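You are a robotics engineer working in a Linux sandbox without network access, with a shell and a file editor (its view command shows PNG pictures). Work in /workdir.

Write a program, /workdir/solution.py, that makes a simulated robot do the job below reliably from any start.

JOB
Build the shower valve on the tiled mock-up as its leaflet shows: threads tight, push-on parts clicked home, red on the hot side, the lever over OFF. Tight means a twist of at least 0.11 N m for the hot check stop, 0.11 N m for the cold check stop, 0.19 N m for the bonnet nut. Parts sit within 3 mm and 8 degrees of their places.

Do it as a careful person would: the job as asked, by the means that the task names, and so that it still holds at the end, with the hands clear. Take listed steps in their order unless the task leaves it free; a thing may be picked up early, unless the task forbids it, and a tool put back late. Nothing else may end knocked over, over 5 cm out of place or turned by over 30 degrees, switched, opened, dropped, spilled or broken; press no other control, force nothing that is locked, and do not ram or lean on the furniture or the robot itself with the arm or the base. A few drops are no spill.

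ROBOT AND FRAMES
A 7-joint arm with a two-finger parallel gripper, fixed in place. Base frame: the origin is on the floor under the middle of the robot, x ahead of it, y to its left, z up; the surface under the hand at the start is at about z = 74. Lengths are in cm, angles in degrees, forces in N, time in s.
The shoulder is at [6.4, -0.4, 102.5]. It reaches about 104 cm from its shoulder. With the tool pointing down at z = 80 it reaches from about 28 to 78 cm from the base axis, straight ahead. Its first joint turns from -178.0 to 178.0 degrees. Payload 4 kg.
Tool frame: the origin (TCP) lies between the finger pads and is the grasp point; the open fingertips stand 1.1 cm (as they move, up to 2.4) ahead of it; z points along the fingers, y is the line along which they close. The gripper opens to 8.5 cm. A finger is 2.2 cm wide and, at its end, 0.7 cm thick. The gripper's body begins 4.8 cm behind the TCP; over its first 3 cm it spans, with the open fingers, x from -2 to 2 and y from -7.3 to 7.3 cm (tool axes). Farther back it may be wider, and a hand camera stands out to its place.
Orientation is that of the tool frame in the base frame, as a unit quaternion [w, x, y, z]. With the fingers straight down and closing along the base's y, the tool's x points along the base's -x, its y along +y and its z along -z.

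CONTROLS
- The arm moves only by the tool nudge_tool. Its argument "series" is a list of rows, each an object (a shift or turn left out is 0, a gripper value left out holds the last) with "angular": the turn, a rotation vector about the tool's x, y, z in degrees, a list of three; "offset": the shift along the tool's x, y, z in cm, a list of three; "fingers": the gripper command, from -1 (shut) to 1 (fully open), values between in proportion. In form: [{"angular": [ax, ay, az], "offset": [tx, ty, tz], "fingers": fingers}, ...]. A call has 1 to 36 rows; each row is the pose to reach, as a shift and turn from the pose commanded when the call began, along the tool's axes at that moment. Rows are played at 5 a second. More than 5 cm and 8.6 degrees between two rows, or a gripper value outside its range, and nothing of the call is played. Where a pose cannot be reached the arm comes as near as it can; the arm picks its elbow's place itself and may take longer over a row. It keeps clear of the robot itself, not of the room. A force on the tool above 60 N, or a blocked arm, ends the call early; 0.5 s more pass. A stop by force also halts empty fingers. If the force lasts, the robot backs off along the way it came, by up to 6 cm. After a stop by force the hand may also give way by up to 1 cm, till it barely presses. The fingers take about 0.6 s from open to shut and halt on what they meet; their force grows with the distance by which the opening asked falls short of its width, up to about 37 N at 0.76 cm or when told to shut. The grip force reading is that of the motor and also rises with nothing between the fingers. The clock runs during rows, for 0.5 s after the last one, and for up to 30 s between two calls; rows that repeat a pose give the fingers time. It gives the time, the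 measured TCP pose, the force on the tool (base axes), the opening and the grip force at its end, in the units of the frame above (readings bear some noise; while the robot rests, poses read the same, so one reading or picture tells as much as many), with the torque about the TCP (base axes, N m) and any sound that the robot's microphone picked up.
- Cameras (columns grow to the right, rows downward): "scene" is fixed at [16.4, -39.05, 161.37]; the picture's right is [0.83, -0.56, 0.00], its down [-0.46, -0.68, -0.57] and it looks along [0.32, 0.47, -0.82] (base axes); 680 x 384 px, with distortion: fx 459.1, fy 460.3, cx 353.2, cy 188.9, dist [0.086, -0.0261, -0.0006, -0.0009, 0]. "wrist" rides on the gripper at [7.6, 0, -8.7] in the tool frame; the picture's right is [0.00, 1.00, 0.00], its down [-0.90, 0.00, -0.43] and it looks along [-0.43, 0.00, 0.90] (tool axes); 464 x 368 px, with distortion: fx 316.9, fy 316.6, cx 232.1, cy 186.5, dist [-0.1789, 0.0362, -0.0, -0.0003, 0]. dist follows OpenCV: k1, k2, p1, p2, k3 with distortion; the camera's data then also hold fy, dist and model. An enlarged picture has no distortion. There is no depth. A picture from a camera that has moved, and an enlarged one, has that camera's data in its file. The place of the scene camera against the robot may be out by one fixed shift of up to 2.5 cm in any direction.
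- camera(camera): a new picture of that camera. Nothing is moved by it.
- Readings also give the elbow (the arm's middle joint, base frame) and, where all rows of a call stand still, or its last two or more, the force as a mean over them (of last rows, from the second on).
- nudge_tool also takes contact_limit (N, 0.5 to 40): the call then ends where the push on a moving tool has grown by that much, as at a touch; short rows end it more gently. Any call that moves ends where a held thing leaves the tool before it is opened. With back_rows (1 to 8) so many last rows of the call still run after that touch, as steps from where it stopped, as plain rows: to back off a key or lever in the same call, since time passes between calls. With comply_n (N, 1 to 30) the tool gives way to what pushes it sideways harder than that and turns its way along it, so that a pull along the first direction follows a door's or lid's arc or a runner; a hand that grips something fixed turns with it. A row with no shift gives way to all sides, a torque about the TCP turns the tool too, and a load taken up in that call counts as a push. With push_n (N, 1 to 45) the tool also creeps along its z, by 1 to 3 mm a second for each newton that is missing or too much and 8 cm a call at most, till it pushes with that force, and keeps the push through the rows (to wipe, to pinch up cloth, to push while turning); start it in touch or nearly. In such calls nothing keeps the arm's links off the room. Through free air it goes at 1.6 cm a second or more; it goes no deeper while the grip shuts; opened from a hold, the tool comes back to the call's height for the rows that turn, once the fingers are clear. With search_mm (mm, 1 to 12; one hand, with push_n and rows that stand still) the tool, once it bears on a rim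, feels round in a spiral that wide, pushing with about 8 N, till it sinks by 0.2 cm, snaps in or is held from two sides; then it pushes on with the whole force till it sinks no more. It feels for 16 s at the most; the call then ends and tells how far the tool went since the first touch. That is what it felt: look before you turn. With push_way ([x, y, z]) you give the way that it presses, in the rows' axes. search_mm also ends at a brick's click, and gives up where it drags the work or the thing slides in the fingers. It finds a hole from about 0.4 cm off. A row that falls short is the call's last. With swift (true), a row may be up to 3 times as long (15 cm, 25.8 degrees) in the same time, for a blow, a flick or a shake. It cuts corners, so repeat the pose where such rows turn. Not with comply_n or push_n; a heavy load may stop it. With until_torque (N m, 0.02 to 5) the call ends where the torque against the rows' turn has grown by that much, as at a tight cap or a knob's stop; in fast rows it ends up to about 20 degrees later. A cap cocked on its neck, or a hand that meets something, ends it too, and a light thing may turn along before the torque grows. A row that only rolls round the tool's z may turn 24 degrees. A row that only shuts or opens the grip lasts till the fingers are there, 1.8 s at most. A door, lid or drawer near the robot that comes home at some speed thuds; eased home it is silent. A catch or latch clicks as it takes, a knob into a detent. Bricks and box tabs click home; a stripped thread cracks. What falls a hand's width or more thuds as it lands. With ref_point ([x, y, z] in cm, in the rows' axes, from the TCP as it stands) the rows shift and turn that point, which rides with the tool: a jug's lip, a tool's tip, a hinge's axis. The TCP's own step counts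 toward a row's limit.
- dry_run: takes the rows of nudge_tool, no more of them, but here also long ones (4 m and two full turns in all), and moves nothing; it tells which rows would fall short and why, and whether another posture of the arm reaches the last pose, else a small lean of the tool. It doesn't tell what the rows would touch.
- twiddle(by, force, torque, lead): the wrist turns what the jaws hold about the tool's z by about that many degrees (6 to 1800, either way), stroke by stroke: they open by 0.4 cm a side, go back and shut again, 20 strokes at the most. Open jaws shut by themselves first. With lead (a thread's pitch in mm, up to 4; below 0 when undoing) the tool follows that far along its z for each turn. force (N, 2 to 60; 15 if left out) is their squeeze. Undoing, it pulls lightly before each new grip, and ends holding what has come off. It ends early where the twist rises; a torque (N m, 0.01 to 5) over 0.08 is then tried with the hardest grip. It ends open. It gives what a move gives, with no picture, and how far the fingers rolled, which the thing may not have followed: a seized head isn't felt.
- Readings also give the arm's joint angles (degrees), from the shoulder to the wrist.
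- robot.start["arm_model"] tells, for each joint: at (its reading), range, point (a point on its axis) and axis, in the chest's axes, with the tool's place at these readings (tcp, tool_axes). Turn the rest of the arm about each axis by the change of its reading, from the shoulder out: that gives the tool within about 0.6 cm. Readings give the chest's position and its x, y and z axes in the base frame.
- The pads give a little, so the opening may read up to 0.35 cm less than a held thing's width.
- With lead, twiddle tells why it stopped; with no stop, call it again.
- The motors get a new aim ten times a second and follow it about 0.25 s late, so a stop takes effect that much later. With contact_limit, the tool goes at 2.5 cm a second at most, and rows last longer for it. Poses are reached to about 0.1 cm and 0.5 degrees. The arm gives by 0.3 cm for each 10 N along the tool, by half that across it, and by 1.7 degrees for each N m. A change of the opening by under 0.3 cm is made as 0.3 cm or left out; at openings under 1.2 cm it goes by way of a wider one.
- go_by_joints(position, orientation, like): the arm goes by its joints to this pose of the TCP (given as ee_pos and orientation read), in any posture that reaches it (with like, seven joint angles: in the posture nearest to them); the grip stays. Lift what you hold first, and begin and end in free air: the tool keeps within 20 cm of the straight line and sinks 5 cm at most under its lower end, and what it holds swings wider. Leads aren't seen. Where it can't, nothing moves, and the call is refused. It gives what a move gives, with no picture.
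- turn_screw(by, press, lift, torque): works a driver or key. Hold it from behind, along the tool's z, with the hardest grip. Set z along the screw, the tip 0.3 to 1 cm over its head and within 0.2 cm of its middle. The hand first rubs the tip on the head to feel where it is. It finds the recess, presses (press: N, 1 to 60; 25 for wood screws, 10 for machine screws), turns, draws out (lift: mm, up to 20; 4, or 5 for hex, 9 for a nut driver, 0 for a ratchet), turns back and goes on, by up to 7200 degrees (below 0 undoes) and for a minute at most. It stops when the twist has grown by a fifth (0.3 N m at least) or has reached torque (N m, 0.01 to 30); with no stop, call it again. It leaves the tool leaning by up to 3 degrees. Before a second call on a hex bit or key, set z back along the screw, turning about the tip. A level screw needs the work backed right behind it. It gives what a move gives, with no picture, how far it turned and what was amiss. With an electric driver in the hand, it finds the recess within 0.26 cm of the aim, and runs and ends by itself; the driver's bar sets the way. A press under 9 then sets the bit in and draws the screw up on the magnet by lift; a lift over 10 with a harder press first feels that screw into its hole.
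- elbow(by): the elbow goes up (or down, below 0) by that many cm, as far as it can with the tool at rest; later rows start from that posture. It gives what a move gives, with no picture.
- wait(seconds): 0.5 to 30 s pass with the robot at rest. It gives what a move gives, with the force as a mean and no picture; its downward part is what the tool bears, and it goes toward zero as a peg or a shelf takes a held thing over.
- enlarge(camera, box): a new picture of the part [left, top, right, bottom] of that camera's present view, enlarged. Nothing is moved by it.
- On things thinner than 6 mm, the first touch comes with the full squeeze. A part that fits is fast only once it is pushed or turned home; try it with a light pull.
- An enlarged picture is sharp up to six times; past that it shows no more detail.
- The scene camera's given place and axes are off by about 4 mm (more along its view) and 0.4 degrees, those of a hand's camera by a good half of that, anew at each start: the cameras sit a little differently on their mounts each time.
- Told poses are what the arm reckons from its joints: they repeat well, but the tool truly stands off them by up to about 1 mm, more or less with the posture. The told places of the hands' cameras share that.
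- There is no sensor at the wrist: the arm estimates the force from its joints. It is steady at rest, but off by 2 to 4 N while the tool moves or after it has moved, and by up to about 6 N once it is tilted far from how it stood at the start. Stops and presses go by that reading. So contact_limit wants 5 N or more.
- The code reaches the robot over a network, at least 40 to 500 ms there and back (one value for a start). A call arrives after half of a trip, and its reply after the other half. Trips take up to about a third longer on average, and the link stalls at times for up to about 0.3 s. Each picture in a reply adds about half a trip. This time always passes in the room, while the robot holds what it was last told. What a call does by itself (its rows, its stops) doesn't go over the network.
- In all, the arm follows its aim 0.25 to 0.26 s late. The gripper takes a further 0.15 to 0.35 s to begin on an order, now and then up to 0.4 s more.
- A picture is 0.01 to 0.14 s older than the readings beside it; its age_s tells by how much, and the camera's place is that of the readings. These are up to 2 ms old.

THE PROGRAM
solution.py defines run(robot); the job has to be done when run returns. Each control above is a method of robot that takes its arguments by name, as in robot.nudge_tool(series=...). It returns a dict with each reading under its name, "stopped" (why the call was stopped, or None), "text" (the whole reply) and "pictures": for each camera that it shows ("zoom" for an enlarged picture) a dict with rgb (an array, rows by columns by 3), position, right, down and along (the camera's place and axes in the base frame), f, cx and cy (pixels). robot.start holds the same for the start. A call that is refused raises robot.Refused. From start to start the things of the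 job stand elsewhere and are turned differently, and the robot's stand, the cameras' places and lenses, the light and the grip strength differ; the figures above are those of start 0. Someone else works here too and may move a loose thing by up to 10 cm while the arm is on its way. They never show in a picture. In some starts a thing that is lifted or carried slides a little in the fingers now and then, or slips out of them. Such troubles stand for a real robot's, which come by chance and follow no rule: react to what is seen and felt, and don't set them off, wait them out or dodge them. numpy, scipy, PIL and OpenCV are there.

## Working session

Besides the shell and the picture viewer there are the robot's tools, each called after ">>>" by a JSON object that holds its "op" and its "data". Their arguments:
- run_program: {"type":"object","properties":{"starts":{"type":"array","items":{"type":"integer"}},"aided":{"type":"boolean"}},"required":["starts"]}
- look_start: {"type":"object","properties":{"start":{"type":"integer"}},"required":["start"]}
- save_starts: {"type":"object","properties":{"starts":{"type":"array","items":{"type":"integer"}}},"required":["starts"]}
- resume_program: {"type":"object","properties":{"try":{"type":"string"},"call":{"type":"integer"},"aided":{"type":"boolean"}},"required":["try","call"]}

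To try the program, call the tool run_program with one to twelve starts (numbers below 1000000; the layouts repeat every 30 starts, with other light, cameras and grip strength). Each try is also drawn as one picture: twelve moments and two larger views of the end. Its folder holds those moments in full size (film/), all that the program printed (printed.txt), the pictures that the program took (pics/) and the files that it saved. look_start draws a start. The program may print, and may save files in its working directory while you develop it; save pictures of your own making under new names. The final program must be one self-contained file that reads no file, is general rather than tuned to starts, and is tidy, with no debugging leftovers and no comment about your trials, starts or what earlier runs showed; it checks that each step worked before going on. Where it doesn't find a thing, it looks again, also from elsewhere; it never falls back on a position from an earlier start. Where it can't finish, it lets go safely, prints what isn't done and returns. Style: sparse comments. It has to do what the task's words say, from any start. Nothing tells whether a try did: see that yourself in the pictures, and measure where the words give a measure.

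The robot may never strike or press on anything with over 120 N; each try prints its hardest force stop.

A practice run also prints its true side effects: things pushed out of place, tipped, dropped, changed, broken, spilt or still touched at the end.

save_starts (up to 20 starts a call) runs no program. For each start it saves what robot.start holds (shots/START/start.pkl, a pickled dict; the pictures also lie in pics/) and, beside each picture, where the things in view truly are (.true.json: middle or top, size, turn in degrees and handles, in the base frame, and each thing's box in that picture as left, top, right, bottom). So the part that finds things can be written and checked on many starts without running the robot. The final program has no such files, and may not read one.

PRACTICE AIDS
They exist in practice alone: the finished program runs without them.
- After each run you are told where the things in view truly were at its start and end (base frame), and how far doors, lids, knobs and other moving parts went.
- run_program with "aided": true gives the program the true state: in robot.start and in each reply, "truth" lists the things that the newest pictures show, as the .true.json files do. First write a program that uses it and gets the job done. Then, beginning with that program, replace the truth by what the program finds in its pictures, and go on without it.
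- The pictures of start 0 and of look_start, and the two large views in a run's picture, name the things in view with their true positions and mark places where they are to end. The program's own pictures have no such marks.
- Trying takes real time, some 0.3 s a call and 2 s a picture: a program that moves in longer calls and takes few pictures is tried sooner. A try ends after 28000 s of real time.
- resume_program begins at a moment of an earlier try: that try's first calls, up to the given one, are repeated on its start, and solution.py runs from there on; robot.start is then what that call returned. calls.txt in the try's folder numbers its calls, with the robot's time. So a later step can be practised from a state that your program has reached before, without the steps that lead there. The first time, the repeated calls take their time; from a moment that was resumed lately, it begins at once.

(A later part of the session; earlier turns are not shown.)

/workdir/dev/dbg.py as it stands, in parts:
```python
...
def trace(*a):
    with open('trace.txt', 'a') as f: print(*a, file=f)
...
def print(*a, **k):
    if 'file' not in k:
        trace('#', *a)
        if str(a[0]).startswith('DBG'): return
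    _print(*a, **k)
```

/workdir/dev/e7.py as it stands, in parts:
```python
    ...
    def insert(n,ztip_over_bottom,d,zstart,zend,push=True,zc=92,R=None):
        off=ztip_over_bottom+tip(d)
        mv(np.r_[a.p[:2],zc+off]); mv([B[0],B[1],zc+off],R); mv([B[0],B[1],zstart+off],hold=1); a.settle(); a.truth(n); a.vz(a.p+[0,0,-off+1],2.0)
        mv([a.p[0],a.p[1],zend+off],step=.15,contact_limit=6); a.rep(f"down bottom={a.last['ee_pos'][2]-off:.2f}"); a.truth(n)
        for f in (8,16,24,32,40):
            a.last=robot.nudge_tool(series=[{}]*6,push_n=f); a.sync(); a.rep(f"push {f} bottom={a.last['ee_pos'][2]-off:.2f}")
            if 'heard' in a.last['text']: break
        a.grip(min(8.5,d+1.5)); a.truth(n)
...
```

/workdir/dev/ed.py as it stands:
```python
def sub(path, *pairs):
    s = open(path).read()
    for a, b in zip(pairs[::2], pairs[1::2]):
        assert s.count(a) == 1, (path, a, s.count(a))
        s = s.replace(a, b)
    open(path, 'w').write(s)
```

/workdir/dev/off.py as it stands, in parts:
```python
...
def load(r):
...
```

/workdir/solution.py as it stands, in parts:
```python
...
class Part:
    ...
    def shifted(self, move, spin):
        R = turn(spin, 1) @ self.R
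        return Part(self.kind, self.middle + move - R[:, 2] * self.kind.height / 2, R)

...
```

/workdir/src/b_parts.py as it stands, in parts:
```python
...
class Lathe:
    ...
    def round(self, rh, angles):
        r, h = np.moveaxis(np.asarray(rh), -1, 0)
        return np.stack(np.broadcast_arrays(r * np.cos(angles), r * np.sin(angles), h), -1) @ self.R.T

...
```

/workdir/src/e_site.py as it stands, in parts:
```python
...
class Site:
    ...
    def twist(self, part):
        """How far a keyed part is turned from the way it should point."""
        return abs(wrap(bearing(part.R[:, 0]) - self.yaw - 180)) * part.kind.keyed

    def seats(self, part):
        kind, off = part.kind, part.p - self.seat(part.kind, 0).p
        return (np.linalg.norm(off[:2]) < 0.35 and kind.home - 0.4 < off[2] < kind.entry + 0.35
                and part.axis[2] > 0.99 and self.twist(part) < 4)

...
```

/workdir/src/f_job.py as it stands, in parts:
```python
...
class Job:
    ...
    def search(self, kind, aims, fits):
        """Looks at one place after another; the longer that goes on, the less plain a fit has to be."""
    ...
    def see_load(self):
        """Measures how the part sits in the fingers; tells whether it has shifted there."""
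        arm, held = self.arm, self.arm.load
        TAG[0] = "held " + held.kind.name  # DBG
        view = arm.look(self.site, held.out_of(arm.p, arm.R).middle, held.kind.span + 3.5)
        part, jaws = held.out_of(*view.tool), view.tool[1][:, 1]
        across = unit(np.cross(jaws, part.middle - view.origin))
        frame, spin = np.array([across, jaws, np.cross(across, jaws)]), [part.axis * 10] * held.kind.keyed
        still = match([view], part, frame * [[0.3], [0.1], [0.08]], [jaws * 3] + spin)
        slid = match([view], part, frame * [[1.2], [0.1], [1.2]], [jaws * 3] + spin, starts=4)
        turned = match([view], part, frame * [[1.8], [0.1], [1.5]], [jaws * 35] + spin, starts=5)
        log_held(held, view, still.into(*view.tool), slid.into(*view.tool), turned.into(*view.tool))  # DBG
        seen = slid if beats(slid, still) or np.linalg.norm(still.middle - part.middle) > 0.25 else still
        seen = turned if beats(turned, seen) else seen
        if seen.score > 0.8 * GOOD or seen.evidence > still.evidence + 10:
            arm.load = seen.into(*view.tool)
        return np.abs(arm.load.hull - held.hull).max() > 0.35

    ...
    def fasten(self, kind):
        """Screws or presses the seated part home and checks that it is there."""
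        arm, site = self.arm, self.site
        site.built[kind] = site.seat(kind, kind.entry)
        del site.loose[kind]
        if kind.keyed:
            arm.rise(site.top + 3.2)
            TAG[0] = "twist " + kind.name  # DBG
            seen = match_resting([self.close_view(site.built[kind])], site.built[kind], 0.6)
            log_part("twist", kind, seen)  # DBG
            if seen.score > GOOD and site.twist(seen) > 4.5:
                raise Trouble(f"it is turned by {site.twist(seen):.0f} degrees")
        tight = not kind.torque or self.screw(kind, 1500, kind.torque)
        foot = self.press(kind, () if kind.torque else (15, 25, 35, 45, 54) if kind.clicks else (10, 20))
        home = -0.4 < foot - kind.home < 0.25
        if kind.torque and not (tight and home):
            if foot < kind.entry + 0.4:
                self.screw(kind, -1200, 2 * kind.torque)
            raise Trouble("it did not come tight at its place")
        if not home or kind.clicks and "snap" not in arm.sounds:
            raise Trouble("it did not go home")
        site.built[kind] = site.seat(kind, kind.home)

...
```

>>> {"op": "run_program", "data": {"starts": [20,27], "aided": true}}

```text
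start 20: the program ran to its end; ended at 1104 s after 406 calls; force stops 0; side effects: none; picture: runs/031_start20/film.png
truly, at the start (base frame, cm): scald limit ring middle [68.6, -6.7, 74.8], turned 123.0 degrees; chrome sleeve middle [56.1, -15.7, 76.5], turned 24.0 degrees; shower trim plate middle [65.4, 37.5, 75.6], turned 67.0 degrees; hot check stop middle [46.9, 26.7, 75.0], turned 56.0 degrees; cold check stop middle [69.8, -17.7, 75.0], turned 43.0 degrees; mixer cartridge middle [68.7, -34.4, 75.7], turned 135.0 degrees; bonnet nut middle [55.1, -25.9, 75.3], turned -175.0 degrees; handle spline middle [62.9, -14.6, 74.9], turned -51.0 degrees; shower lever middle [73.6, 9.0, 75.8], turned -11.0 degrees; index cap middle [73.6, -0.9, 74.7], turned 158.0 degrees; air fill nipple middle [52.0, 54.2, 77.4], turned -90.0 degrees; hammer arrestor middle [59.0, 54.2, 78.9], turned -90.0 degrees
truly, at the end (base frame, cm): chrome sleeve middle [60.0, 8.0, 82.1], turned 89.0 degrees; shower trim plate middle [60.0, 7.9, 81.4], turned -90.0 degrees; shower lever middle [56.8, 8.3, 86.6], turned -94.0 degrees; index cap middle [60.0, 8.0, 88.6], turned 158.0 degrees
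The valve is built.

start 27: the program ran to its end; ended at 1056 s after 431 calls; force stops 0; side effects: none; picture: runs/031_start27/film.png
truly, at the start (base frame, cm): scald limit ring middle [69.8, -4.4, 74.8], turned -64.0 degrees; chrome sleeve middle [73.9, 2.5, 76.5], turned -78.0 degrees; shower trim plate middle [58.4, 33.9, 75.6], turned -39.0 degrees; hot check stop middle [44.0, 17.5, 75.0], turned 58.0 degrees; cold check stop middle [67.2, -25.2, 75.0], turned -84.0 degrees; mixer cartridge middle [59.1, -22.5, 75.7], turned -78.0 degrees; bonnet nut middle [63.6, -13.8, 75.3], turned -89.0 degrees; handle spline middle [72.2, -8.9, 74.9], turned -114.0 degrees; shower lever middle [75.2, 36.6, 75.8], turned 8.0 degrees; index cap middle [45.3, 9.9, 74.7], turned -172.0 degrees; air fill nipple middle [52.0, 54.2, 77.4], turned -90.0 degrees; hammer arrestor middle [59.0, 54.2, 78.9], turned -90.0 degrees
truly, at the end (base frame, cm): chrome sleeve middle [60.1, 8.0, 82.1], turned -33.0 degrees; shower trim plate middle [60.1, 8.0, 81.4], turned -90.0 degrees; shower lever middle [56.8, 8.1, 86.6], turned -93.0 degrees; index cap middle [60.0, 8.0, 88.6], turned 178.0 degrees
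lever: the part slipped out of the fingers
The valve is built.
```

```bash
cd /workdir; cp dev/final_v1.py solution.py; for s in 20 27; do grep "^[#*]" runs/031_start$s/trace.txt | sed -n '/== lever/,/== index/p' | cut -c1-330; echo; done; grep -h "^\* held lever" runs/02[3-8]*/trace.txt | cut -c1-260 | head -40
```

```text
# DBG == lever 942.9
* first lever 0.78/35.7 at [74.18 12.19 75.8 ] tip 0 yaw -99 others [(20,0.6,-1,0),(11,0.45,0,0),(5,0.32,0,30),(-4,0.15,-1,0)] | true ([73.6, 9.0, 75.8], -11.0, 0)
* inspect lever 0.74/61.8 at [74.18 12.19 75.8 ] tip 0 yaw -100 others [(25,0.46,-1,0),(11,0.36,0,0),(5,0.27,0,30)] | true ([73.6, 9.0, 75.8], -11.0, 0)
# DBG soundness 0.67
* hover lever 0.71/82.0 at [74.19 12.2  75.8 ] tip 0 yaw -100 others [(22,0.66,1,0),(21,0.65,1,0)] | true ([73.6, 9.0, 75.8], -11.0, 0)
* held lever 0.49/11.0 d [ 0.11 -0.02  0.07] w [ 0.1 -0.8 -1.7] 0.51/11.9 d [-0.11  0.02  0.28] w [-0.  -1.1 -0.8] 0.53/12.7 d [-0.13  0.02  0.3 ] w [-0.1 -0.7  1.6] at [60.04  7.92 89.81] | true ([56.6, 8.2, 89.7], -92.0, 2)
# DBG short [ 0.12 -0.03  0.24] 
* twist lever 0.73/31.3 at [59.95  8.06 86.75] tip 0 yaw 176 | true ([56.7, 8.3, 86.7], -94.0, 1)
# DBG touch 5.18
# DBG push 15 [60.02, 7.96, 90.96] [-0.4, -1.2, 14.6] 
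# DBG push 25 [60.0, 7.95, 90.94] [-1.4, -1.2, 24.9] 
# DBG push 35 [59.97, 7.9, 90.83] [-2.9, -0.8, 35.1] heard: snap
# DBG foot 5.03
# DBG == index cap 1037.4

# DBG == lever 853.1
* first lever 0.65/26.9 at [74.85 39.86 75.8 ] tip 0 yaw -82 others [(17,0.55,-1,0),(5,0.33,0,0),(5,0.31,0,-180),(-1,0.2,0,-30)] | true ([75.2, 36.6, 75.8], 8.0, 0)
* inspect lever 0.57/40.7 at [74.84 39.89 75.8 ] tip 0 yaw -82 others [(22,0.43,-1,0),(3,0.25,0,0),(0,0.22,0,-150)] | true ([75.2, 36.6, 75.8], 8.0, 0)
# DBG soundness 0.47
* hover lever 0.61/67.6 at [74.82 39.89 75.8 ] tip 0 yaw -82 others [(27,0.72,1,0)] | true ([75.2, 36.6, 75.8], 8.0, 0)
# lever: the part slipped out of the fingers
* sight lever 0.76/32.3 at [74.61 38.6  75.8 ] tip 0 yaw -87 | true ([74.8, 35.3, 75.8], 3.0, 0)
* first lever 0.73/32.9 at [74.62 38.62 75.8 ] tip 0 yaw -87 others [(18,0.56,-1,0),(10,0.41,0,0),(5,0.31,0,0),(3,0.28,0,0)] | true ([74.8, 35.3, 75.8], 3.0, 0)
* inspect lever 0.65/51.2 at [74.64 38.64 75.8 ] tip 0 yaw -87 others [(23,0.44,-1,0),(5,0.27,0,0)] | true ([74.8, 35.3, 75.8], 3.0, 0)
# DBG soundness 0.57
* hover lever 0.67/78.0 at [74.65 38.63 75.8 ] tip 0 yaw -87 others [(28,0.72,1,0),(28,0.71,1,0)] | true ([74.8, 35.3, 75.8], 3.0, 0)
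* held lever 0.64/21.0 d [-0.05  0.01  0.02] w [ 1.3  0.3 -2.6] 0.64/20.7 d [-0.04  0.01 -0.03] w [ 0.3 -0.5 -0.8] 0.66/21.2 d [-0.02  0.01 -0.05] w [ 1.2 -0.5 -2.9] at [59.97  8.09 89.96] | true ([56.7, 8.0, 90.0], -90.0, 0)
* held lever 0.64/20.6 d [ 0.01 -0.   -0.03] w [-0.  -0.3  0. ] 0.64/20.7 d [ 0.05 -0.   -0.08] w [-0.  -0.4  0. ] 0.64/20.8 d [ 0.03 -0.   -0.07] w [ 0.  -0.6 -0.1] at [60.01  8.   89.95] | true ([56.8, 8.1, 90.0], -93.0, 0)
# DBG short [-0.01  0.02 -0.04] 
* twist lever 0.67/27.8 at [60.06  8.05 86.75] tip 0 yaw 178 | true ([56.8, 8.2, 86.7], -93.0, 0)
# DBG touch 5.17
# DBG push 15 [60.0, 8.01, 90.94] [-0.9, -0.5, 14.5] 
# DBG push 25 [59.94, 7.97, 90.84] [-1.4, -0.6, 25.3] heard: snap
# DBG foot 5.04
# DBG == index cap 1002.1

* held lever 0.64/22.2 d [0.07 0.03 0.  ] w [ 0.2  0.1 -0.8] 0.64/22.1 d [ 0.11  0.03 -0.05] w [ 0.2 -0.3 -0.8] at [60.01  7.79 89.78] | true ([56.8, 7.9, 89.8], -90.0, 0)
* held lever 0.53/16.6 d [0.02 0.02 0.04] w [ 0.2  0.8 -0.4] 0.56/17.9 d [ 0.34 -0.   -0.02] w [ 0.3 10.4 -0.9] at [60.11 -2.13 89.7 ] | true ([56.8, -2.1, 89.6], -90.0, 0)
* held lever 0.55/15.8 d [-0.03  0.03  0.03] w [-0.3  2.7 -0.8] 0.55/16.1 d [0.   0.01 0.01] w [-0.4  3.1 -1. ] at [59.97 -2.06 89.88] | true ([56.8, -2.1, 89.8], -89.0, 3)
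* held lever 0.56/16.5 d [ 0.   -0.01 -0.01] w [-0.1  0.1 -0.3] 0.56/16.4 d [ 0.01 -0.01 -0.02] w [-0.1  0.1 -0.4] at [59.97 -2.02 89.88] | true ([56.8, -2.0, 89.9], -90.0, 0)
* held lever 0.54/17.4 d [-0.01  0.    0.  ] w [ 0.  -1.3 -0.1] 0.54/17.6 d [-0.02  0.    0.02] w [ 0.  -1.4 -0.2] at [59.97 28.03 89.9 ] | true ([56.7, 28.0, 89.9], -90.0, 0)
* held lever 0.18/-1.7 d [-0.17  0.01 -0.1 ] w [-0.9  5.8 -6.1] 0.41/8.1 d [ 0.65 -0.    0.67] w [ 1.  23.9  1.9] at [ 49.56 -42.87  90.2 ] | true ([48.1, -41.3, 87.9], -141.0, 27)
* held lever 0.39/8.2 d [-0.02  0.    0.03] w [2.3 0.3 3.7] 0.33/4.9 d [-0.73  0.11  0.65] w [4.  5.7 6.4] at [  0.57 -52.22  79.71] | true ([2.4, -49.8, 79.5], 143.0, 4)
* held lever 0.33/4.9 d [ 0.   -0.01 -0.01] w [-0.7  1.2 -1. ] 0.33/5.1 d [ 0.07  0.02 -0.11] w [-0.4  0.8 -0.7] at [  7.11 -47.97  77.79] | true ([5.0, -45.7, 77.7], -137.0, 4)
* held lever 0.60/19.3 d [-0.05  0.07 -0.11] w [-0.  -2.8  0.5] 0.61/19.3 d [-0.04  0.06 -0.14] w [ 0.  -3.4  0.5] at [ 48.13 -43.62  89.89] | true ([45.8, -41.3, 90.0], -135.0, 4)
* held lever 0.58/18.4 d [ 0.02 -0.   -0.06] w [ 0.  -1.4  0. ] 0.59/18.7 d [ 0.01  0.   -0.03] w [ 0.  -0.8  0.1] at [ 48.15 -43.66  89.93] | true ([45.8, -41.3, 89.8], -134.0, 2)
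* held lever 0.58/18.2 d [-0.    0.03  0.01] w [-0.  -0.5 -0.7] 0.59/18.6 d [-0.03  0.02  0.03] w [-0.  -0.8 -0.7] at [59.91  7.95 89.84] | true ([56.7, 7.9, 89.9], -90.0, 0)
* held lever 0.59/17.3 d [ 0.02  0.   -0.07] w [ 0.  -1.2  0.4] 0.58/17.2 d [ 0.04 -0.   -0.07] w [ 0.  -0.8  0.4] at [60.07 -2.06 89.96] | true ([56.8, -2.1, 89.9], -90.0, 0)
* held lever 0.68/24.6 d [0.01 0.01 0.02] w [-0.2  0.2  0.5] 0.68/24.7 d [0.01 0.01 0.02] w [-0.2  0.2  0.5] at [ 55.15 -36.83  89.91] | true ([52.8, -34.5, 89.9], -134.0, 0)
* held lever 0.45/10.6 d [0.04 0.   0.14] w [ 1.  -0.8  3.6] 0.48/11.9 d [-0.15  0.    0.58] w [1.3 2.2 4.6] at [49.01 35.93 77.9 ] | true ([50.6, 38.8, 78.1], -98.0, 90)
* held lever 0.47/11.4 d [-0.01 -0.01  0.1 ] w [0.8 0.7 2.8] 0.50/13.0 d [-0.07 -0.01  0.22] w [0.7 2.1 2.7] at [43.03 35.87 77.95] | true ([44.5, 38.8, 78.0], 79.0, 89)
* held lever 0.38/6.9 d [-0.2   0.   -0.05] w [ 0.2 -3.7  0.6] 0.37/6.9 d [-0.07 -0.    0.14] w [-0.2  1.3 -0.6] at [39.81 32.95 77.81] | true ([42.1, 35.4, 77.9], 47.0, 90)
* held lever 0.58/20.6 d [0.04 0.02 0.03] w [ 0.2 -0.3 -0.1] 0.61/22.0 d [-0.08  0.01  0.18] w [ 0.4 -0.7 -0.2] at [48.88 36.09 77.82] | true ([45.6, 36.0, 77.8], -89.0, 1)
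* held lever 0.56/17.8 d [0.03 0.   0.03] w [ 0.  -0.7  0.7] 0.56/17.9 d [0.03 0.   0.03] w [ 0.  -0.9  0.8] at [59.99  8.02 89.89] | true ([56.8, 8.0, 89.9], -90.0, 0)
* held lever 0.49/10.1 d [-0.01 -0.    0.02] w [-0.8 -0.2 -1.1] 0.49/10.3 d [-0.11  0.    0.14] w [-0.6 -0.6 -0.9] at [48.05 27.91 77.82] | true ([45.2, 26.3, 77.8], -61.0, 0)
* held lever 0.63/21.2 d [ 0.   -0.01  0.01] w [ 0.  -0.7  0.4] 0.63/21.1 d [-0.01 -0.    0.02] w [ 0.  -0.6  0.5] at [65.04  2.89 89.71] | true ([61.7, 2.9, 89.7], -90.0, 0)
* held lever 0.55/16.7 d [ 0.   -0.   -0.08] w [-0.  -1.4 -0.2] 0.57/17.3 d [ 0.05 -0.01 -0.14] w [-0.  -1.3 -0.2] at [60.08 -1.91 90.08] | true ([56.8, -2.0, 90.1], -89.0, 1)
* held lever 0.37/6.7 d [-0.07  0.05  0.07] w [3.8 2.5 8.5] 0.48/11.6 d [-0.42 -0.01  0.86] w [ 3.5 -3.6  8.1] at [34.1  43.85 77.98] | true ([36.0, 46.5, 78.0], -91.0, 96)
* held lever 0.49/12.2 d [ 0.01 -0.01  0.01] w [-0.1  0.6 -0.3] 0.51/13.1 d [-0.18  0.03  0.31] w [2.  1.6 5.3] at [34.09 43.93 78.07] | true ([35.5, 46.9, 78.3], -57.0, 92)
* held lever 0.55/19.0 d [0.06 0.01 0.07] w [ 0.6  0.2 -0.4] 0.57/20.2 d [-0.04  0.02  0.21] w [ 0.5  0.4 -0.3] at [36.99 50.09 77.79] | true ([33.7, 50.1, 77.7], -89.0, 1)
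* held lever 0.54/16.6 d [-0.05  0.   -0.05] w [ 0.  -2.4  1.1] 0.55/16.9 d [-0.05  0.   -0.07] w [ 0.  -3.1  1.2] at [59.92 27.88 89.97] | true ([56.7, 28.0, 90.1], -91.0, 2)
* held lever 0.54/16.6 d [-0.    0.   -0.01] w [-0.  -0.5  0.2] 0.55/16.8 d [ 0.03  0.   -0.03] w [ 0.  -0.1  0.1] at [60.04 27.9  89.92] | true ([56.8, 27.9, 89.9], -89.0, 1)
* held lever 0.68/26.5 d [0.   0.   0.03] w [ 0.3  0.2 -0.9] 0.69/26.6 d [-0.03  0.    0.08] w [ 0.3  0.5 -1. ] at [ 48.04 -43.82  89.86] | true ([45.8, -41.5, 89.8], -135.0, 0)
* held lever 0.27/2.3 d [ 0.11  0.06 -0.06] w [ 0.1 -5.9 -5.8] 0.51/13.5 d [ 0.42  0.03 -0.7 ] w [  0.1 -25.4  -5.3] at [64.86  2.45 89.55] | true ([65.4, 0.3, 88.0], -145.0, 136)
* held lever 0.46/11.3 d [-0.01  0.02 -0.01] w [ 0.7 -0.3 -1.4] 0.46/11.0 d [ 0.41  0.01 -0.34] w [  4.4   1.5 -10.7] at [65.05  2.8  89.94] | true ([65.8, 0.3, 88.5], -156.0, 162)
* held lever 0.43/10.1 d [-0.05 -0.03  0.05] w [-2.3 -0.1  4.8] 0.49/12.4 d [ 0.44 -0.01 -0.33] w [ 3.7  2.6 -8.9] at [65.15  2.92 89.83] | true ([66.0, 0.4, 88.5], -156.0, 162)
* held lever 0.50/12.8 d [0.   0.02 0.02] w [ 2.9  0.9 -5.8] 0.44/8.5 d [ 0.1   0.04 -0.11] w [ 2.4 -0.3 -5.2] at [65.07  2.77 89.82] | true ([66.1, 0.4, 88.5], -151.0, 163)
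* held lever 0.48/11.8 d [ 0.   -0.   -0.02] w [ 0.6 -0.2 -1.3] 0.46/10.7 d [ 0.02 -0.02 -0.06] w [  5.5  -1.  -11.9] at [65.08  2.79 89.84] | true ([65.8, 0.3, 88.5], -157.0, 162)
* held lever 0.52/13.7 d [-0.04 -0.    0.  ] w [-0.7  0.3  1.4] 0.51/11.2 d [ 0.29 -0.   -0.39] w [ 3.8 -3.6 -8.2] at [64.93  2.76 89.79] | true ([65.5, 0.2, 88.5], -161.0, 163)
* held lever 0.59/17.9 d [-0.01 -0.01 -0.09] w [-4.8  1.1 10.1] 0.60/17.7 d [ 0.02 -0.   -0.16] w [ 0.2 -0.1 -0.4] at [ 56.8  -26.2   77.77] | true ([59.6, -26.2, 76.5], -84.0, 165)
* held lever 0.59/17.8 d [-0.03  0.   -0.03] w [ 0.6 -0.8 -1.3] 0.59/17.6 d [-0.01  0.   -0.06] w [-0.4 -0.8  0.7] at [ 56.97 -26.06  77.81] | true ([59.8, -26.2, 76.6], -87.0, 165)
* held lever 0.48/12.3 d [-0.05  0.01 -0.01] w [-1.6 -0.5 -2.6] 0.53/15.1 d [-0.31  0.03  0.67] w [-2.1  3.6 -3.5] at [ 53.92 -29.14  78.05] | true ([56.8, -30.7, 77.9], -27.0, 90)
* held lever 0.46/11.4 d [-0.01 -0.    0.02] w [ 0.  -0.1  0. ] 0.53/14.6 d [-0.21  0.02  0.59] w [-0.4  4.  -0.8] at [ 53.86 -29.13  78.03] | true ([56.8, -30.6, 78.0], 126.0, 89)
* held lever 0.54/18.9 d [-0.    0.    0.03] w [ 0.4 -0.9 -0.5] 0.56/20.7 d [-0.13  0.01  0.19] w [ 1.6 -1.7 -1.7] at [ 54.02 -28.99  77.82] | true ([54.8, -25.9, 77.7], 166.0, 1)
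* held lever 0.50/14.9 d [-0.07 -0.08 -0.06] w [ 0.  -1.7  0.3] 0.50/14.9 d [-0.1  -0.08 -0.06] w [ 0.  -2.3  0.4] at [65.12  2.95 89.96] | true ([61.8, 2.9, 90.0], -90.0, 4)
* held lever 0.27/1.5 d [-0.08  0.05  0.03] w [-1.5  0.7 -1.3] 0.46/7.1 d [-0.19 -0.01  0.77] w [ 3.1 11.   2.5] at [45.89 36.07 77.86] | true ([45.8, 39.5, 77.9], 179.0, 2)
```

```bash
cd /workdir; cat > dev/spin.py <<'E'
import glob, re, numpy as np
for name in ("lever", "trim plate"):
    rows = []
    for f in sorted(glob.glob("runs/0[123]*/trace.txt")):
        L = [l for l in open(f) if l.startswith("* held " + name) or l.startswith("* twist " + name) or l.startswith("* hover " + name)]
        for i in range(1, len(L) - 1):
            if L[i - 1].startswith("* hover") and L[i].startswith("* held"):
                j = i + 1
                while j < len(L) and L[j].startswith("* held"): j += 1
                if j == len(L) or not L[j].startswith("* twist"): continue
                t = re.search(r"true \(\[.*\], (\S+), (\d+)\)", L[i]); e = re.search(r"true \(\[.*\], (\S+), (\d+)\)", L[j])
                w = re.search(r"w \[([^\]]*)\]", L[i])
                if not (t and e and w): continue
                off = lambda y: (float(y) + 22.5) % 45 - 22.5
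                rows.append((f[5:16], off(t[1]), int(t[2]), float(w[1].split()[2]), off(e[1])))
    a = np.array([r[1:] for r in rows]); ok = a[:, 1] < 6
    print(name, len(a), "before rms", np.sqrt((a[ok, 0] ** 2).mean()).round(2), "max", abs(a[ok, 0]).max(), "after rms", np.sqrt((a[ok, 3] ** 2).mean()).round(2), "max", abs(a[ok, 3]).max())
    print([r for r in rows if max(abs(r[1]), abs(r[4])) >= 2])
E
python3 dev/spin.py
```

```text
lever 49 before rms 0.9 max 3.0 after rms 1.26 max 4.0
[('021_start3/', -3.0, 4, 3.3, 0.0), ('021_start9/', -2.0, 1, 0.6, -1.0), ('022_start15', -2.0, 1, 2.2, 0.0), ('023_start18', 0.0, 4, 0.5, -3.0), ('025_start38', 1.0, 2, -2.1, -4.0), ('027_start62', -2.0, 2, 3.5, 0.0), ('027_start64', 0.0, 2, -1.7, -2.0), ('027_start71', 12.0, 23, -5.6, -1.0), ('031_start20', -2.0, 2, -1.7, -4.0), ('031_start27', 0.0, 0, -2.6, -3.0)]
trim plate 56 before rms 1.27 max 5.0 after rms 1.39 max 6.0
[('019_start0/', 2.0, 0, -7.5, -6.0), ('019_start1/', 5.0, 0, -5.1, 0.0), ('019_start2/', 5.0, 0, -9.7, -5.0), ('021_start3/', 4.0, 0, -3.6, 0.0), ('021_start4/', 21.0, 35, 10.4, 0.0), ('025_start37', 0.0, 1, 0.1, 5.0), ('027_start72', -4.0, 9, 5.1, -1.0)]
```

```bash
cd /workdir; python3 - <<'E'
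import sys; sys.path.insert(0, "dev")
from ed import sub
sub("src/f_job.py", "[[0.3], [0.1], [0.08]], [jaws * 3] + spin)", "[[0.3], [0.1], [0.08]], [jaws * 3])")
sub("src/f_job.py", "site.twist(seen) > 4.5", "site.twist(seen) > 3.5")
sub("src/e_site.py", "self.twist(part) < 4)", "self.twist(part) < 3)")
E
cat > dev/twist.py <<'E'

_pick, _TW = Job.pick, set()
def _twisted_pick(self, part):
    rest = _pick(self, part)
    if part.kind.keyed and not rest and part.kind not in _TW:
        _TW.add(part.kind)
        a = 5 if int(self.arm.reply["time_s"]) % 2 else -5
        self.arm.load = self.arm.load.shifted(0, self.arm.load.axis * a)
        print("DBG twisted by", a)
    return rest
Job.pick = _twisted_pick
E
./build.sh dev/twist.py; grep -n "jaws \* 3\]\|twist(seen) >\|twist(part) <" solution.py
```

```text
1098:                and part.axis[2] > 0.99 and self.twist(part) < 3)
1567:        still = match([view], part, frame * [[0.3], [0.1], [0.08]], [jaws * 3])
1568:        slid = match([view], part, frame * [[1.2], [0.1], [1.2]], [jaws * 3] + spin, starts=4)
1717:            if seen.score > GOOD and site.twist(seen) > 3.5:
```

>>> {"op": "run_program", "data": {"starts": [20,22,27,28,3,13], "aided": true}}

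```text
start 20: the program ran to its end; ended at 1210 s after 447 calls; force stops 0; side effects: none; picture: runs/032_start20/film.png
truly, at the start (base frame, cm): scald limit ring middle [68.6, -6.7, 74.8], turned 123.0 degrees; chrome sleeve middle [56.1, -15.7, 76.5], turned 24.0 degrees; shower trim plate middle [65.4, 37.5, 75.6], turned 67.0 degrees; hot check stop middle [46.9, 26.7, 75.0], turned 56.0 degrees; cold check stop middle [69.8, -17.7, 75.0], turned 43.0 degrees; mixer cartridge middle [68.7, -34.4, 75.7], turned 135.0 degrees; bonnet nut middle [55.1, -25.9, 75.3], turned -175.0 degrees; handle spline middle [62.9, -14.6, 74.9], turned -51.0 degrees; shower lever middle [73.6, 9.0, 75.8], turned -11.0 degrees; index cap middle [73.6, -0.9, 74.7], turned 158.0 degrees; air fill nipple middle [52.0, 54.2, 77.4], turned -90.0 degrees; hammer arrestor middle [59.0, 54.2, 78.9], turned -90.0 degrees
truly, at the end (base frame, cm): chrome sleeve middle [60.1, 8.0, 82.1], turned 89.0 degrees; shower trim plate middle [60.0, 7.9, 81.4], turned -90.0 degrees; shower lever middle [56.8, 8.2, 86.6], turned -93.0 degrees; index cap middle [60.0, 8.0, 88.6], turned 158.0 degrees
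lever: it is turned by 6 degrees
The valve is built.

start 22: the program ran to its end; ended at 1250 s after 477 calls; force stops 0; side effects: none; picture: runs/032_start22/film.png
truly, at the start (base frame, cm): scald limit ring middle [26.4, -53.3, 74.8], turned 54.0 degrees; chrome sleeve middle [35.6, -22.2, 76.5], turned 96.0 degrees; shower trim plate middle [57.4, -17.8, 75.6], turned 29.0 degrees; hot check stop middle [35.1, -52.4, 75.0], turned -142.0 degrees; cold check stop middle [15.6, -39.7, 75.0], turned 57.0 degrees; mixer cartridge middle [26.3, -62.4, 75.7], turned 134.0 degrees; bonnet nut middle [36.2, -61.8, 75.3], turned -147.0 degrees; handle spline middle [39.7, -46.6, 74.9], turned -112.0 degrees; shower lever middle [78.6, -24.1, 75.8], turned 75.0 degrees; index cap middle [30.4, -76.8, 74.7], turned -82.0 degrees; blue pex stub middle [-19.8, -71.8, 88.8], turned 140.0 degrees
truly, at the end (base frame, cm): chrome sleeve middle [51.6, -40.3, 82.1], turned 137.0 degrees; shower trim plate middle [51.7, -40.4, 81.4], turned -135.0 degrees; shower lever middle [49.3, -38.0, 86.6], turned -135.0 degrees; index cap middle [51.6, -40.3, 88.6], turned -27.0 degrees
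handle spline: the part slipped out of the fingers
lever: it is not where it was
The valve is built.

start 27: the program ran to its end; ended at 1135 s after 465 calls; force stops 0; side effects: none; picture: runs/032_start27/film.png
truly, at the start (base frame, cm): scald limit ring middle [69.8, -4.4, 74.8], turned -64.0 degrees; chrome sleeve middle [73.9, 2.5, 76.5], turned -78.0 degrees; shower trim plate middle [58.4, 33.9, 75.6], turned -39.0 degrees; hot check stop middle [44.0, 17.5, 75.0], turned 58.0 degrees; cold check stop middle [67.2, -25.2, 75.0], turned -84.0 degrees; mixer cartridge middle [59.1, -22.5, 75.7], turned -78.0 degrees; bonnet nut middle [63.6, -13.8, 75.3], turned -89.0 degrees; handle spline middle [72.2, -8.9, 74.9], turned -114.0 degrees; shower lever middle [75.2, 36.6, 75.8], turned 8.0 degrees; index cap middle [45.3, 9.9, 74.7], turned -172.0 degrees; air fill nipple middle [52.0, 54.2, 77.4], turned -90.0 degrees; hammer arrestor middle [59.0, 54.2, 78.9], turned -90.0 degrees
truly, at the end (base frame, cm): chrome sleeve middle [60.1, 8.0, 82.1], turned -33.0 degrees; shower trim plate middle [60.1, 8.0, 81.4], turned -90.0 degrees; shower lever middle [56.8, 8.0, 86.6], turned -91.0 degrees; index cap middle [60.0, 8.0, 88.6], turned 179.0 degrees
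handle spline: it is not where it was
lever: it is turned by 6 degrees
The valve is built.

start 28: the program ran to its end; ended at 1144 s after 454 calls; force stops 0; side effects: none; picture: runs/032_start28/film.png
truly, at the start (base frame, cm): scald limit ring middle [30.6, -39.7, 74.8], turned 54.0 degrees; chrome sleeve middle [55.0, -62.3, 76.5], turned -38.0 degrees; shower trim plate middle [57.6, -9.2, 75.6], turned -1.0 degrees; hot check stop middle [42.1, -61.3, 75.0], turned 147.0 degrees; cold check stop middle [47.2, -60.6, 75.0], turned -38.0 degrees; mixer cartridge middle [29.9, -57.9, 75.7], turned 120.0 degrees; bonnet nut middle [41.5, -50.3, 75.3], turned 54.0 degrees; handle spline middle [35.3, -46.5, 74.9], turned 156.0 degrees; shower lever middle [43.5, -27.3, 75.8], turned -75.0 degrees; index cap middle [37.1, -38.5, 74.7], turned -154.0 degrees; blue pex stub middle [-16.3, -68.3, 88.8], turned 140.0 degrees
truly, at the end (base frame, cm): chrome sleeve middle [55.2, -36.8, 82.1], turned -33.0 degrees; shower trim plate middle [55.2, -36.8, 81.4], turned -136.0 degrees; shower lever middle [53.0, -34.4, 86.6], turned -138.0 degrees; index cap middle [55.1, -36.8, 88.6], turned 151.0 degrees
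scald limit ring: it is not where it was
trim plate: the part slipped out of the fingers
The valve is built.

start 3: the program ran to its end; ended at 756 s after 249 calls; force stops 0; side effects: none; picture: runs/032_start3/film.png
truly, at the start (base frame, cm): scald limit ring middle [26.7, -35.9, 74.8], turned 121.0 degrees; chrome sleeve middle [8.5, -57.2, 76.5], turned 59.0 degrees; shower trim plate middle [49.5, -20.7, 75.6], turned -39.0 degrees; hot check stop middle [23.2, -67.5, 75.0], turned 13.0 degrees; cold check stop middle [35.1, -64.2, 75.0], turned 131.0 degrees; mixer cartridge middle [30.8, -79.9, 75.7], turned -171.0 degrees; bonnet nut middle [21.1, -60.4, 75.3], turned -91.0 degrees; shower lever middle [64.0, -33.7, 75.8], turned 119.0 degrees; index cap middle [27.5, -40.9, 74.7], turned -145.0 degrees; hammer arrestor middle [76.5, -14.0, 78.9], turned -135.0 degrees; air fill nipple middle [71.6, -9.1, 77.4], turned -135.0 degrees; test gauge middle [81.5, -19.0, 78.6], turned -135.0 degrees; blue riser pipe middle [76.2, -4.4, 77.6], turned -135.0 degrees
truly, at the end (base frame, cm): scald limit ring middle [22.7, -2.8, 5.6], turned 41.0 degrees; chrome sleeve middle [8.5, -57.2, 76.5], turned 59.0 degrees; shower trim plate middle [49.5, -20.7, 75.6], turned -39.0 degrees; hot check stop middle [48.4, -43.5, 80.2], turned -5.0 degrees; cold check stop middle [40.7, -51.3, 80.2], turned 100.0 degrees; mixer cartridge middle [44.5, -47.4, 82.3], turned 37.0 degrees; bonnet nut middle [44.5, -47.4, 81.5], turned -98.0 degrees; shower lever middle [64.0, -33.7, 75.8], turned 119.0 degrees; index cap middle [27.5, -40.9, 74.7], turned -145.0 degrees
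scald limit ring: the part slipped out of the fingers
Stopped: the scald limit ring was not found. Not done: scald limit ring, chrome sleeve, trim plate, handle spline, lever, index cap.

start 13: the program ran to its end; ended at 981 s after 413 calls; force stops 0; side effects: none; picture: runs/032_start13/film.png
truly, at the start (base frame, cm): scald limit ring middle [54.2, -22.9, 74.8], turned -26.0 degrees; chrome sleeve middle [53.0, -36.1, 76.5], turned -63.0 degrees; shower trim plate middle [50.2, 24.8, 75.6], turned -78.0 degrees; hot check stop middle [67.6, 11.3, 75.0], turned -75.0 degrees; cold check stop middle [49.2, -16.8, 75.0], turned 80.0 degrees; mixer cartridge middle [73.7, -26.5, 75.7], turned 52.0 degrees; bonnet nut middle [74.4, -9.2, 75.3], turned 12.0 degrees; handle spline middle [48.5, -27.3, 74.9], turned -28.0 degrees; shower lever middle [69.4, 29.2, 75.8], turned 179.0 degrees; index cap middle [78.4, -36.1, 74.7], turned -35.0 degrees; air fill nipple middle [52.0, 44.2, 77.4], turned -90.0 degrees; hammer arrestor middle [59.0, 44.2, 78.9], turned -90.0 degrees; blue riser pipe middle [52.0, 50.8, 77.6], turned -90.0 degrees
truly, at the end (base frame, cm): chrome sleeve middle [60.0, -2.0, 82.1], turned -71.0 degrees; shower trim plate middle [60.1, -1.9, 81.4], turned -89.0 degrees; shower lever middle [56.8, -2.0, 86.6], turned -90.0 degrees; index cap middle [60.0, -2.0, 88.6], turned 26.0 degrees
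The valve is built.
```

```bash
cd /workdir; cp dev/final_v1.py solution.py; grep -n "== scald" runs/032_start3/trace.txt; sed -n '/== scald/,$p' runs/032_start3/trace.txt | cut -c1-260 | head -32; for s in 20 22 27 28 13; do grep "twisted\|^\* twist\|held lever\|held trim" runs/032_start$s/trace.txt | sed -E 's/ [0-9.]+\/-?[0-9.]+ d \[[^]]*\] w/ w/g' | cut -c1-200; echo; done
```

```text
247:# DBG == scald limit ring 620.5
# DBG == scald limit ring 620.5
  622.1 nudge 1  [44.63, -47.34, 89.64] [-86.0, -0.1, 0.1] F [-0.4, 1.2, 0.0] w 8.5 j [-45, 48, 14, 61, -11, 72, -28] 
  624.5 nudge 9  [27.13, -35.14, 84.18] [235.3, 11.9, 0.1] F [-0.8, 0.9, 0.0] w 8.5 j [-27, 30, 32, 116, -8, 34, -63] 
  625.6 elbow 0 {'by': 30} [27.12, -35.17, 84.09] [235.2, 11.9, -0.0] F [-0.2, 1.0, 0.2] w 8.5 j [-33, 29, 24, 116, -1, 33, -70] ['out of reach, approached as far as the arm can: row 1']
  view 33 inspect scald limit ring
* first scald limit ring 0.87/13.9 at [ 26.74 -35.89  74.8 ] tip 0 yaw 0 others [(1,0.27,0,30)] | true ([26.7, -35.9, 74.8], 121.0, 0)
  629.2 nudge 11  [28.73, -40.18, 82.88] [-65.2, -24.1, -0.1] F [0.8, 0.8, -1.1] w 8.5 j [-64, 51, -4, 73, 1, 80, -5] 
  view 34 inspect scald limit ring
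* inspect scald limit ring 0.86/26.6 at [ 26.73 -35.89  74.8 ] tip 0 yaw 0 others [] | true ([26.7, -35.9, 74.8], 121.0, 0)
# DBG soundness 0.84
  631.6 nudge 1  [28.75, -40.18, 82.92] [-65.2, -24.0, 0.0] F [0.7, 0.8, -1.0] w 3.64 j [-64, 51, -4, 73, 1, 80, -5] 
  633.2 nudge 5  [26.8, -35.83, 79.11] [-60.0, -0.1, -0.1] F [1.5, -0.4, -0.8] w 3.64 j [-63, 36, -4, 112, 4, 33, -4] 
  view 35 hover scald limit ring
* hover scald limit ring 0.84/39.0 at [ 26.72 -35.9   74.8 ] tip 0 yaw 0 others [(14,0.86,1,0)] | true ([26.7, -35.9, 74.8], 121.0, 0)
  634.8 nudge 2  [26.81, -35.85, 79.11] [-60.0, -0.1, -0.1] F [1.5, -0.4, -0.9] w 3.64 j [-63, 36, -4, 112, 4, 33, -4] 
  635.8 nudge 2  [26.66, -35.99, 79.04] [-60.0, -0.1, -0.1] F [1.4, -0.1, -0.9] w 3.64 j [-63, 36, -4, 112, 4, 33, -4] 
  636.7 nudge 2  [26.79, -35.84, 79.12] [-60.0, 0.4, -0.2] F [0.9, -0.2, -1.1] w 3.64 j [-63, 36, -4, 112, 5, 32, -4] 
  638.2 nudge 5 {'contact_limit': 7} [26.8, -35.86, 76.97] [-60.0, 0.3, -0.2] F [1.4, 0.6, -1.6] w 3.64 j [-62, 38, -3, 113, 5, 29, -4] 
  639.2 nudge 2  [26.81, -35.88, 77.01] [-60.0, 0.3, -0.2] F [1.4, 0.6, -1.6] w 3.64 j [-62, 38, -3, 113, 5, 29, -4] 
  640.1 nudge 2  [26.64, -35.84, 77.01] [-60.0, -0.1, -0.1] F [0.7, 0.3, -1.7] w 3.64 j [-63, 39, -4, 112, 5, 29, -4] 
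  641.1 nudge 2  [26.77, -35.95, 77.05] [-60.0, -0.1, -0.1] F [0.6, 0.4, -1.7] w 3.64 j [-63, 39, -4, 112, 5, 30, -4] 
  642.2 nudge 1  [26.75, -35.95, 77.05] [-60.0, 0.0, 0.4] F [0.8, 0.3, -1.4] w 2.06 j [-63, 39, -4, 112, 4, 29, -4] 
  643.8 nudge 4 {'contact_limit': 30} [26.74, -35.93, 79.6] [-60.0, 0.1, 0.5] F [1.4, 0.6, -1.2] w 2.06 j [-64, 35, -4, 112, 4, 33, -3] 
  646.0 nudge 12  [35.29, -40.42, 89.79] [-49.1, -0.2, 0.2] F [1.0, 0.2, -1.2] w 0.0 j [-60, 34, -9, 88, 6, 58, 0] ['heard: thud', 'stopped in row 9: the held thing left the tool; the commanded pose is now the measured one']
# scald limit ring: the part slipped out of the fingers
  647.3 nudge 4  [35.27, -40.42, 93.89] [-49.2, -0.1, 0.2] F [0.6, 0.7, -1.4] w 0.0 j [-60, 32, -9, 85, 5, 64, 1] ['heard: thud']
  648.9 nudge 1  [35.27, -40.43, 93.81] [-49.2, -0.1, 0.2] F [0.5, 0.7, -1.0] w 8.5 j [-60, 32, -9, 85, 5, 64, 1] 
  651.7 nudge 11  [31.09, -38.64, 97.33] [230.1, 0.1, -0.0] F [-0.8, 1.1, -1.5] w 8.5 j [-50, 24, 10, 90, -5, 66, -69] 
  654.4 nudge 11  [27.34, -36.73, 99.63] [155.1, -0.2, -0.0] F [0.7, 0.2, -0.8] w 8.5 j [-39, 19, 29, 94, -10, 68, -135] 
  655.2 elbow 0 {'by': 30} [27.34, -36.74, 99.61] [155.2, -0.2, -0.0] F [0.7, 0.2, -0.7] w 8.5 j [-39, 19, 29, 94, -10, 68, -135] ['out of reach, approached as far as the arm can: row 1']
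  view 36 search scald limit ring
  660.8 nudge 13  [32.69, -25.98, 99.47] [235.2, 38.3, -0.3] F [0.6, 1.5, -1.0] w 8.5 j [-6, 19, 13, 107, 34, 70, -123] 
# DBG twisted by -5
  view 48 held trim plate
* held trim plate w [-0. -0.  0.] w [ 0.7  0.1 -4.9] w [ 0.6 -0.1 -5. ] at [60.06  8.06 89.17] | true ([60.1, 8.0, 89.2], -85.0, 0)
  view 49 held trim plate
* held trim plate w [-0.   0.6 -0. ] w [ 0. -0. -0.] w [-0.  0.  0.] at [60.02  8.02 89.04] | true ([60.0, 8.0, 89.1], -90.0, 0)
* twist trim plate 0.77/79.7 at [60.01  7.91 81.45] tip 0 yaw -180 | true ([60.0, 7.9, 81.4], -90.0, 0)
# DBG twisted by 5
  view 58 held lever
* held lever w [ 0.  -1.5 -0. ] w [-0.1 -0.8  5.4] w [-0.  -1.2  2.6] at [60.02  7.99 89.85] | true ([56.6, 8.5, 89.7], -97.0, 2)
* twist lever 0.73/31.6 at [60.07  8.07 86.75] tip 0 yaw 174 | true ([56.8, 8.4, 86.7], -97.0, 0)
  view 63 held lever
* held lever w [-0.  -0.7  0. ] w [ 0.1 -1.8  1.7] w [ 0.  -1.6  1.6] at [59.96  7.96 89.88] | true ([56.6, 8.0, 89.9], -91.0, 2)
* twist lever 0.73/31.8 at [60.03  7.98 86.75] tip 0 yaw 178 | true ([56.7, 8.2, 86.7], -93.0, 0)

# DBG twisted by 5
  view 44 held trim plate
* held trim plate w [-0.   0.6 -0. ] w [0.  0.5 0.4] w [0.  0.5 0.4] at [ 51.75 -40.28  89.11] | true ([51.7, -40.3, 89.1], -135.0, 0)
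* twist trim plate 0.72/71.6 at [ 51.63 -40.29  81.45] tip 0 yaw 134 | true ([51.6, -40.3, 81.4], -135.0, 0)
# DBG twisted by 5
  view 68 held lever
* held lever w [ 0.  -0.6  0. ] w [ 0.  -0.4  5.3] w [-0.1 -0.4  5.3] at [ 51.72 -40.3   89.9 ] | true ([49.6, -37.8, 89.8], -140.0, 0)
  view 69 held lever
* held lever w [0.  0.3 0. ] w [-0.   0.1  0.1] w [-0.   0.4 -0.1] at [ 51.64 -40.22  89.84] | true ([49.3, -38.0, 89.8], -134.0, 1)
* twist lever 0.71/30.3 at [ 51.69 -40.32  86.75] tip 0 yaw 135 | true ([49.4, -38.0, 86.7], -134.0, 0)

# DBG twisted by -5
  view 42 held trim plate
* held trim plate w [-0.   0.3 -0. ] w [ 0.1  0.7 -5.5] w [ 0.3  0.9 -5.2] at [59.96  8.12 89.26] | true ([60.0, 8.0, 89.3], -85.0, 0)
  view 43 held trim plate
* held trim plate w [-0.  0.  0.] w [-0. -0.  0.] w [0.  0.3 0.1] at [59.95  8.09 89.18] | true ([60.0, 8.0, 89.2], -91.0, 1)
* twist trim plate 0.70/69.0 at [60.09  8.06 81.45] tip 0 yaw 180 | true ([60.1, 8.0, 81.4], -90.0, 0)
# DBG twisted by 5
  view 65 held lever
* held lever w [-0.  -0.8 -0. ] w [-1.2 -0.6  2.7] w [-1.1 -0.4  2.7] at [59.86  8.22 90.06] | true ([56.6, 8.6, 90.0], -97.0, 0)
* twist lever 0.68/28.7 at [60.11  8.04 86.75] tip 0 yaw 174 | true ([56.9, 8.4, 86.7], -97.0, 0)
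  view 70 held lever
* held lever w [-0.  -1.5 -0. ] w [ 0.  -2.4  0.7] w [ 0.  -2.6  1. ] at [59.98  8.04 89.97] | true ([56.7, 8.0, 90.1], -90.0, 2)
* twist lever 0.70/29.4 at [60.08  8.04 86.75] tip 0 yaw 180 | true ([56.8, 8.0, 86.7], -91.0, 0)

# DBG twisted by 5
  view 55 held trim plate
* held trim plate w [0.  0.4 0. ] w [-0.   0.6  7.7] w [-0.4  1.8  7.4] at [ 55.08 -36.78  89.2 ] | true ([55.1, -36.8, 89.2], -143.0, 0)
  view 56 held trim plate
* held trim plate w [ 0.   0.1 -0. ] w [-0.  0.  0.] w [ 0.   1.3 -0. ] at [ 55.18 -36.83  89.09] | true ([55.2, -36.8, 89.1], -136.0, 1)
* twist trim plate 0.69/67.6 at [ 55.14 -36.75  81.45] tip 0 yaw 134 | true ([55.2, -36.8, 81.4], -136.0, 0)
# DBG twisted by 5
  view 65 held lever
* held lever w [-0.  -0.4 -0. ] w [-0.7 -0.2  4.6] w [-0.3 -0.7  1.9] at [ 55.   -36.89  89.75] | true ([53.1, -34.2, 89.5], -142.0, 1)
  view 66 held lever
* held lever w [ 0.  -0.8  0. ] w [ 0.4 -0.6 -2.6] w [-0.  -0.2  0.1] at [ 55.19 -36.79  89.99] | true ([53.0, -34.4, 89.9], -137.0, 2)
* twist lever 0.69/29.1 at [ 55.2  -36.86  86.75] tip 0 yaw 133 | true ([53.0, -34.4, 86.7], -137.0, 0)

# DBG twisted by 5
  view 42 held trim plate
* held trim plate w [0.  0.3 0. ] w [0.1 0.8 5.5] w [-0.1  1.   5.1] at [60.07 -2.11 89.03] | true ([60.1, -2.1, 89.0], -95.0, 0)
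  view 43 held trim plate
* held trim plate w [ 0.  0. -0.] w [-0.  -0.  -0.7] w [-0.  -0.1 -0.8] at [60.09 -2.04 89.09] | true ([60.1, -2.0, 89.1], -90.0, 1)
* twist trim plate 0.69/66.7 at [60.07 -1.95 81.45] tip 0 yaw -179 | true ([60.1, -1.9, 81.4], -89.0, 0)
# DBG twisted by -5
  view 52 held lever
* held lever w [-0.  -1.3 -0. ] w [ 0.  -1.3 -3.1] w [-0.  -1.4 -2.9] at [59.95 -2.1  89.78] | true ([56.6, -2.2, 89.7], -87.0, 0)
  view 53 held lever
* held lever w [ 0.   0.1 -0. ] w [-0.   0.   0.2] w [-0.   0.  -0.2] at [59.97 -2.09 89.8 ] | true ([56.7, -2.1, 89.7], -90.0, 1)
* twist lever 0.73/31.3 at [59.99 -2.01 86.75] tip 0 yaw 180 | true ([56.7, -2.0, 86.7], -90.0, 0)
```

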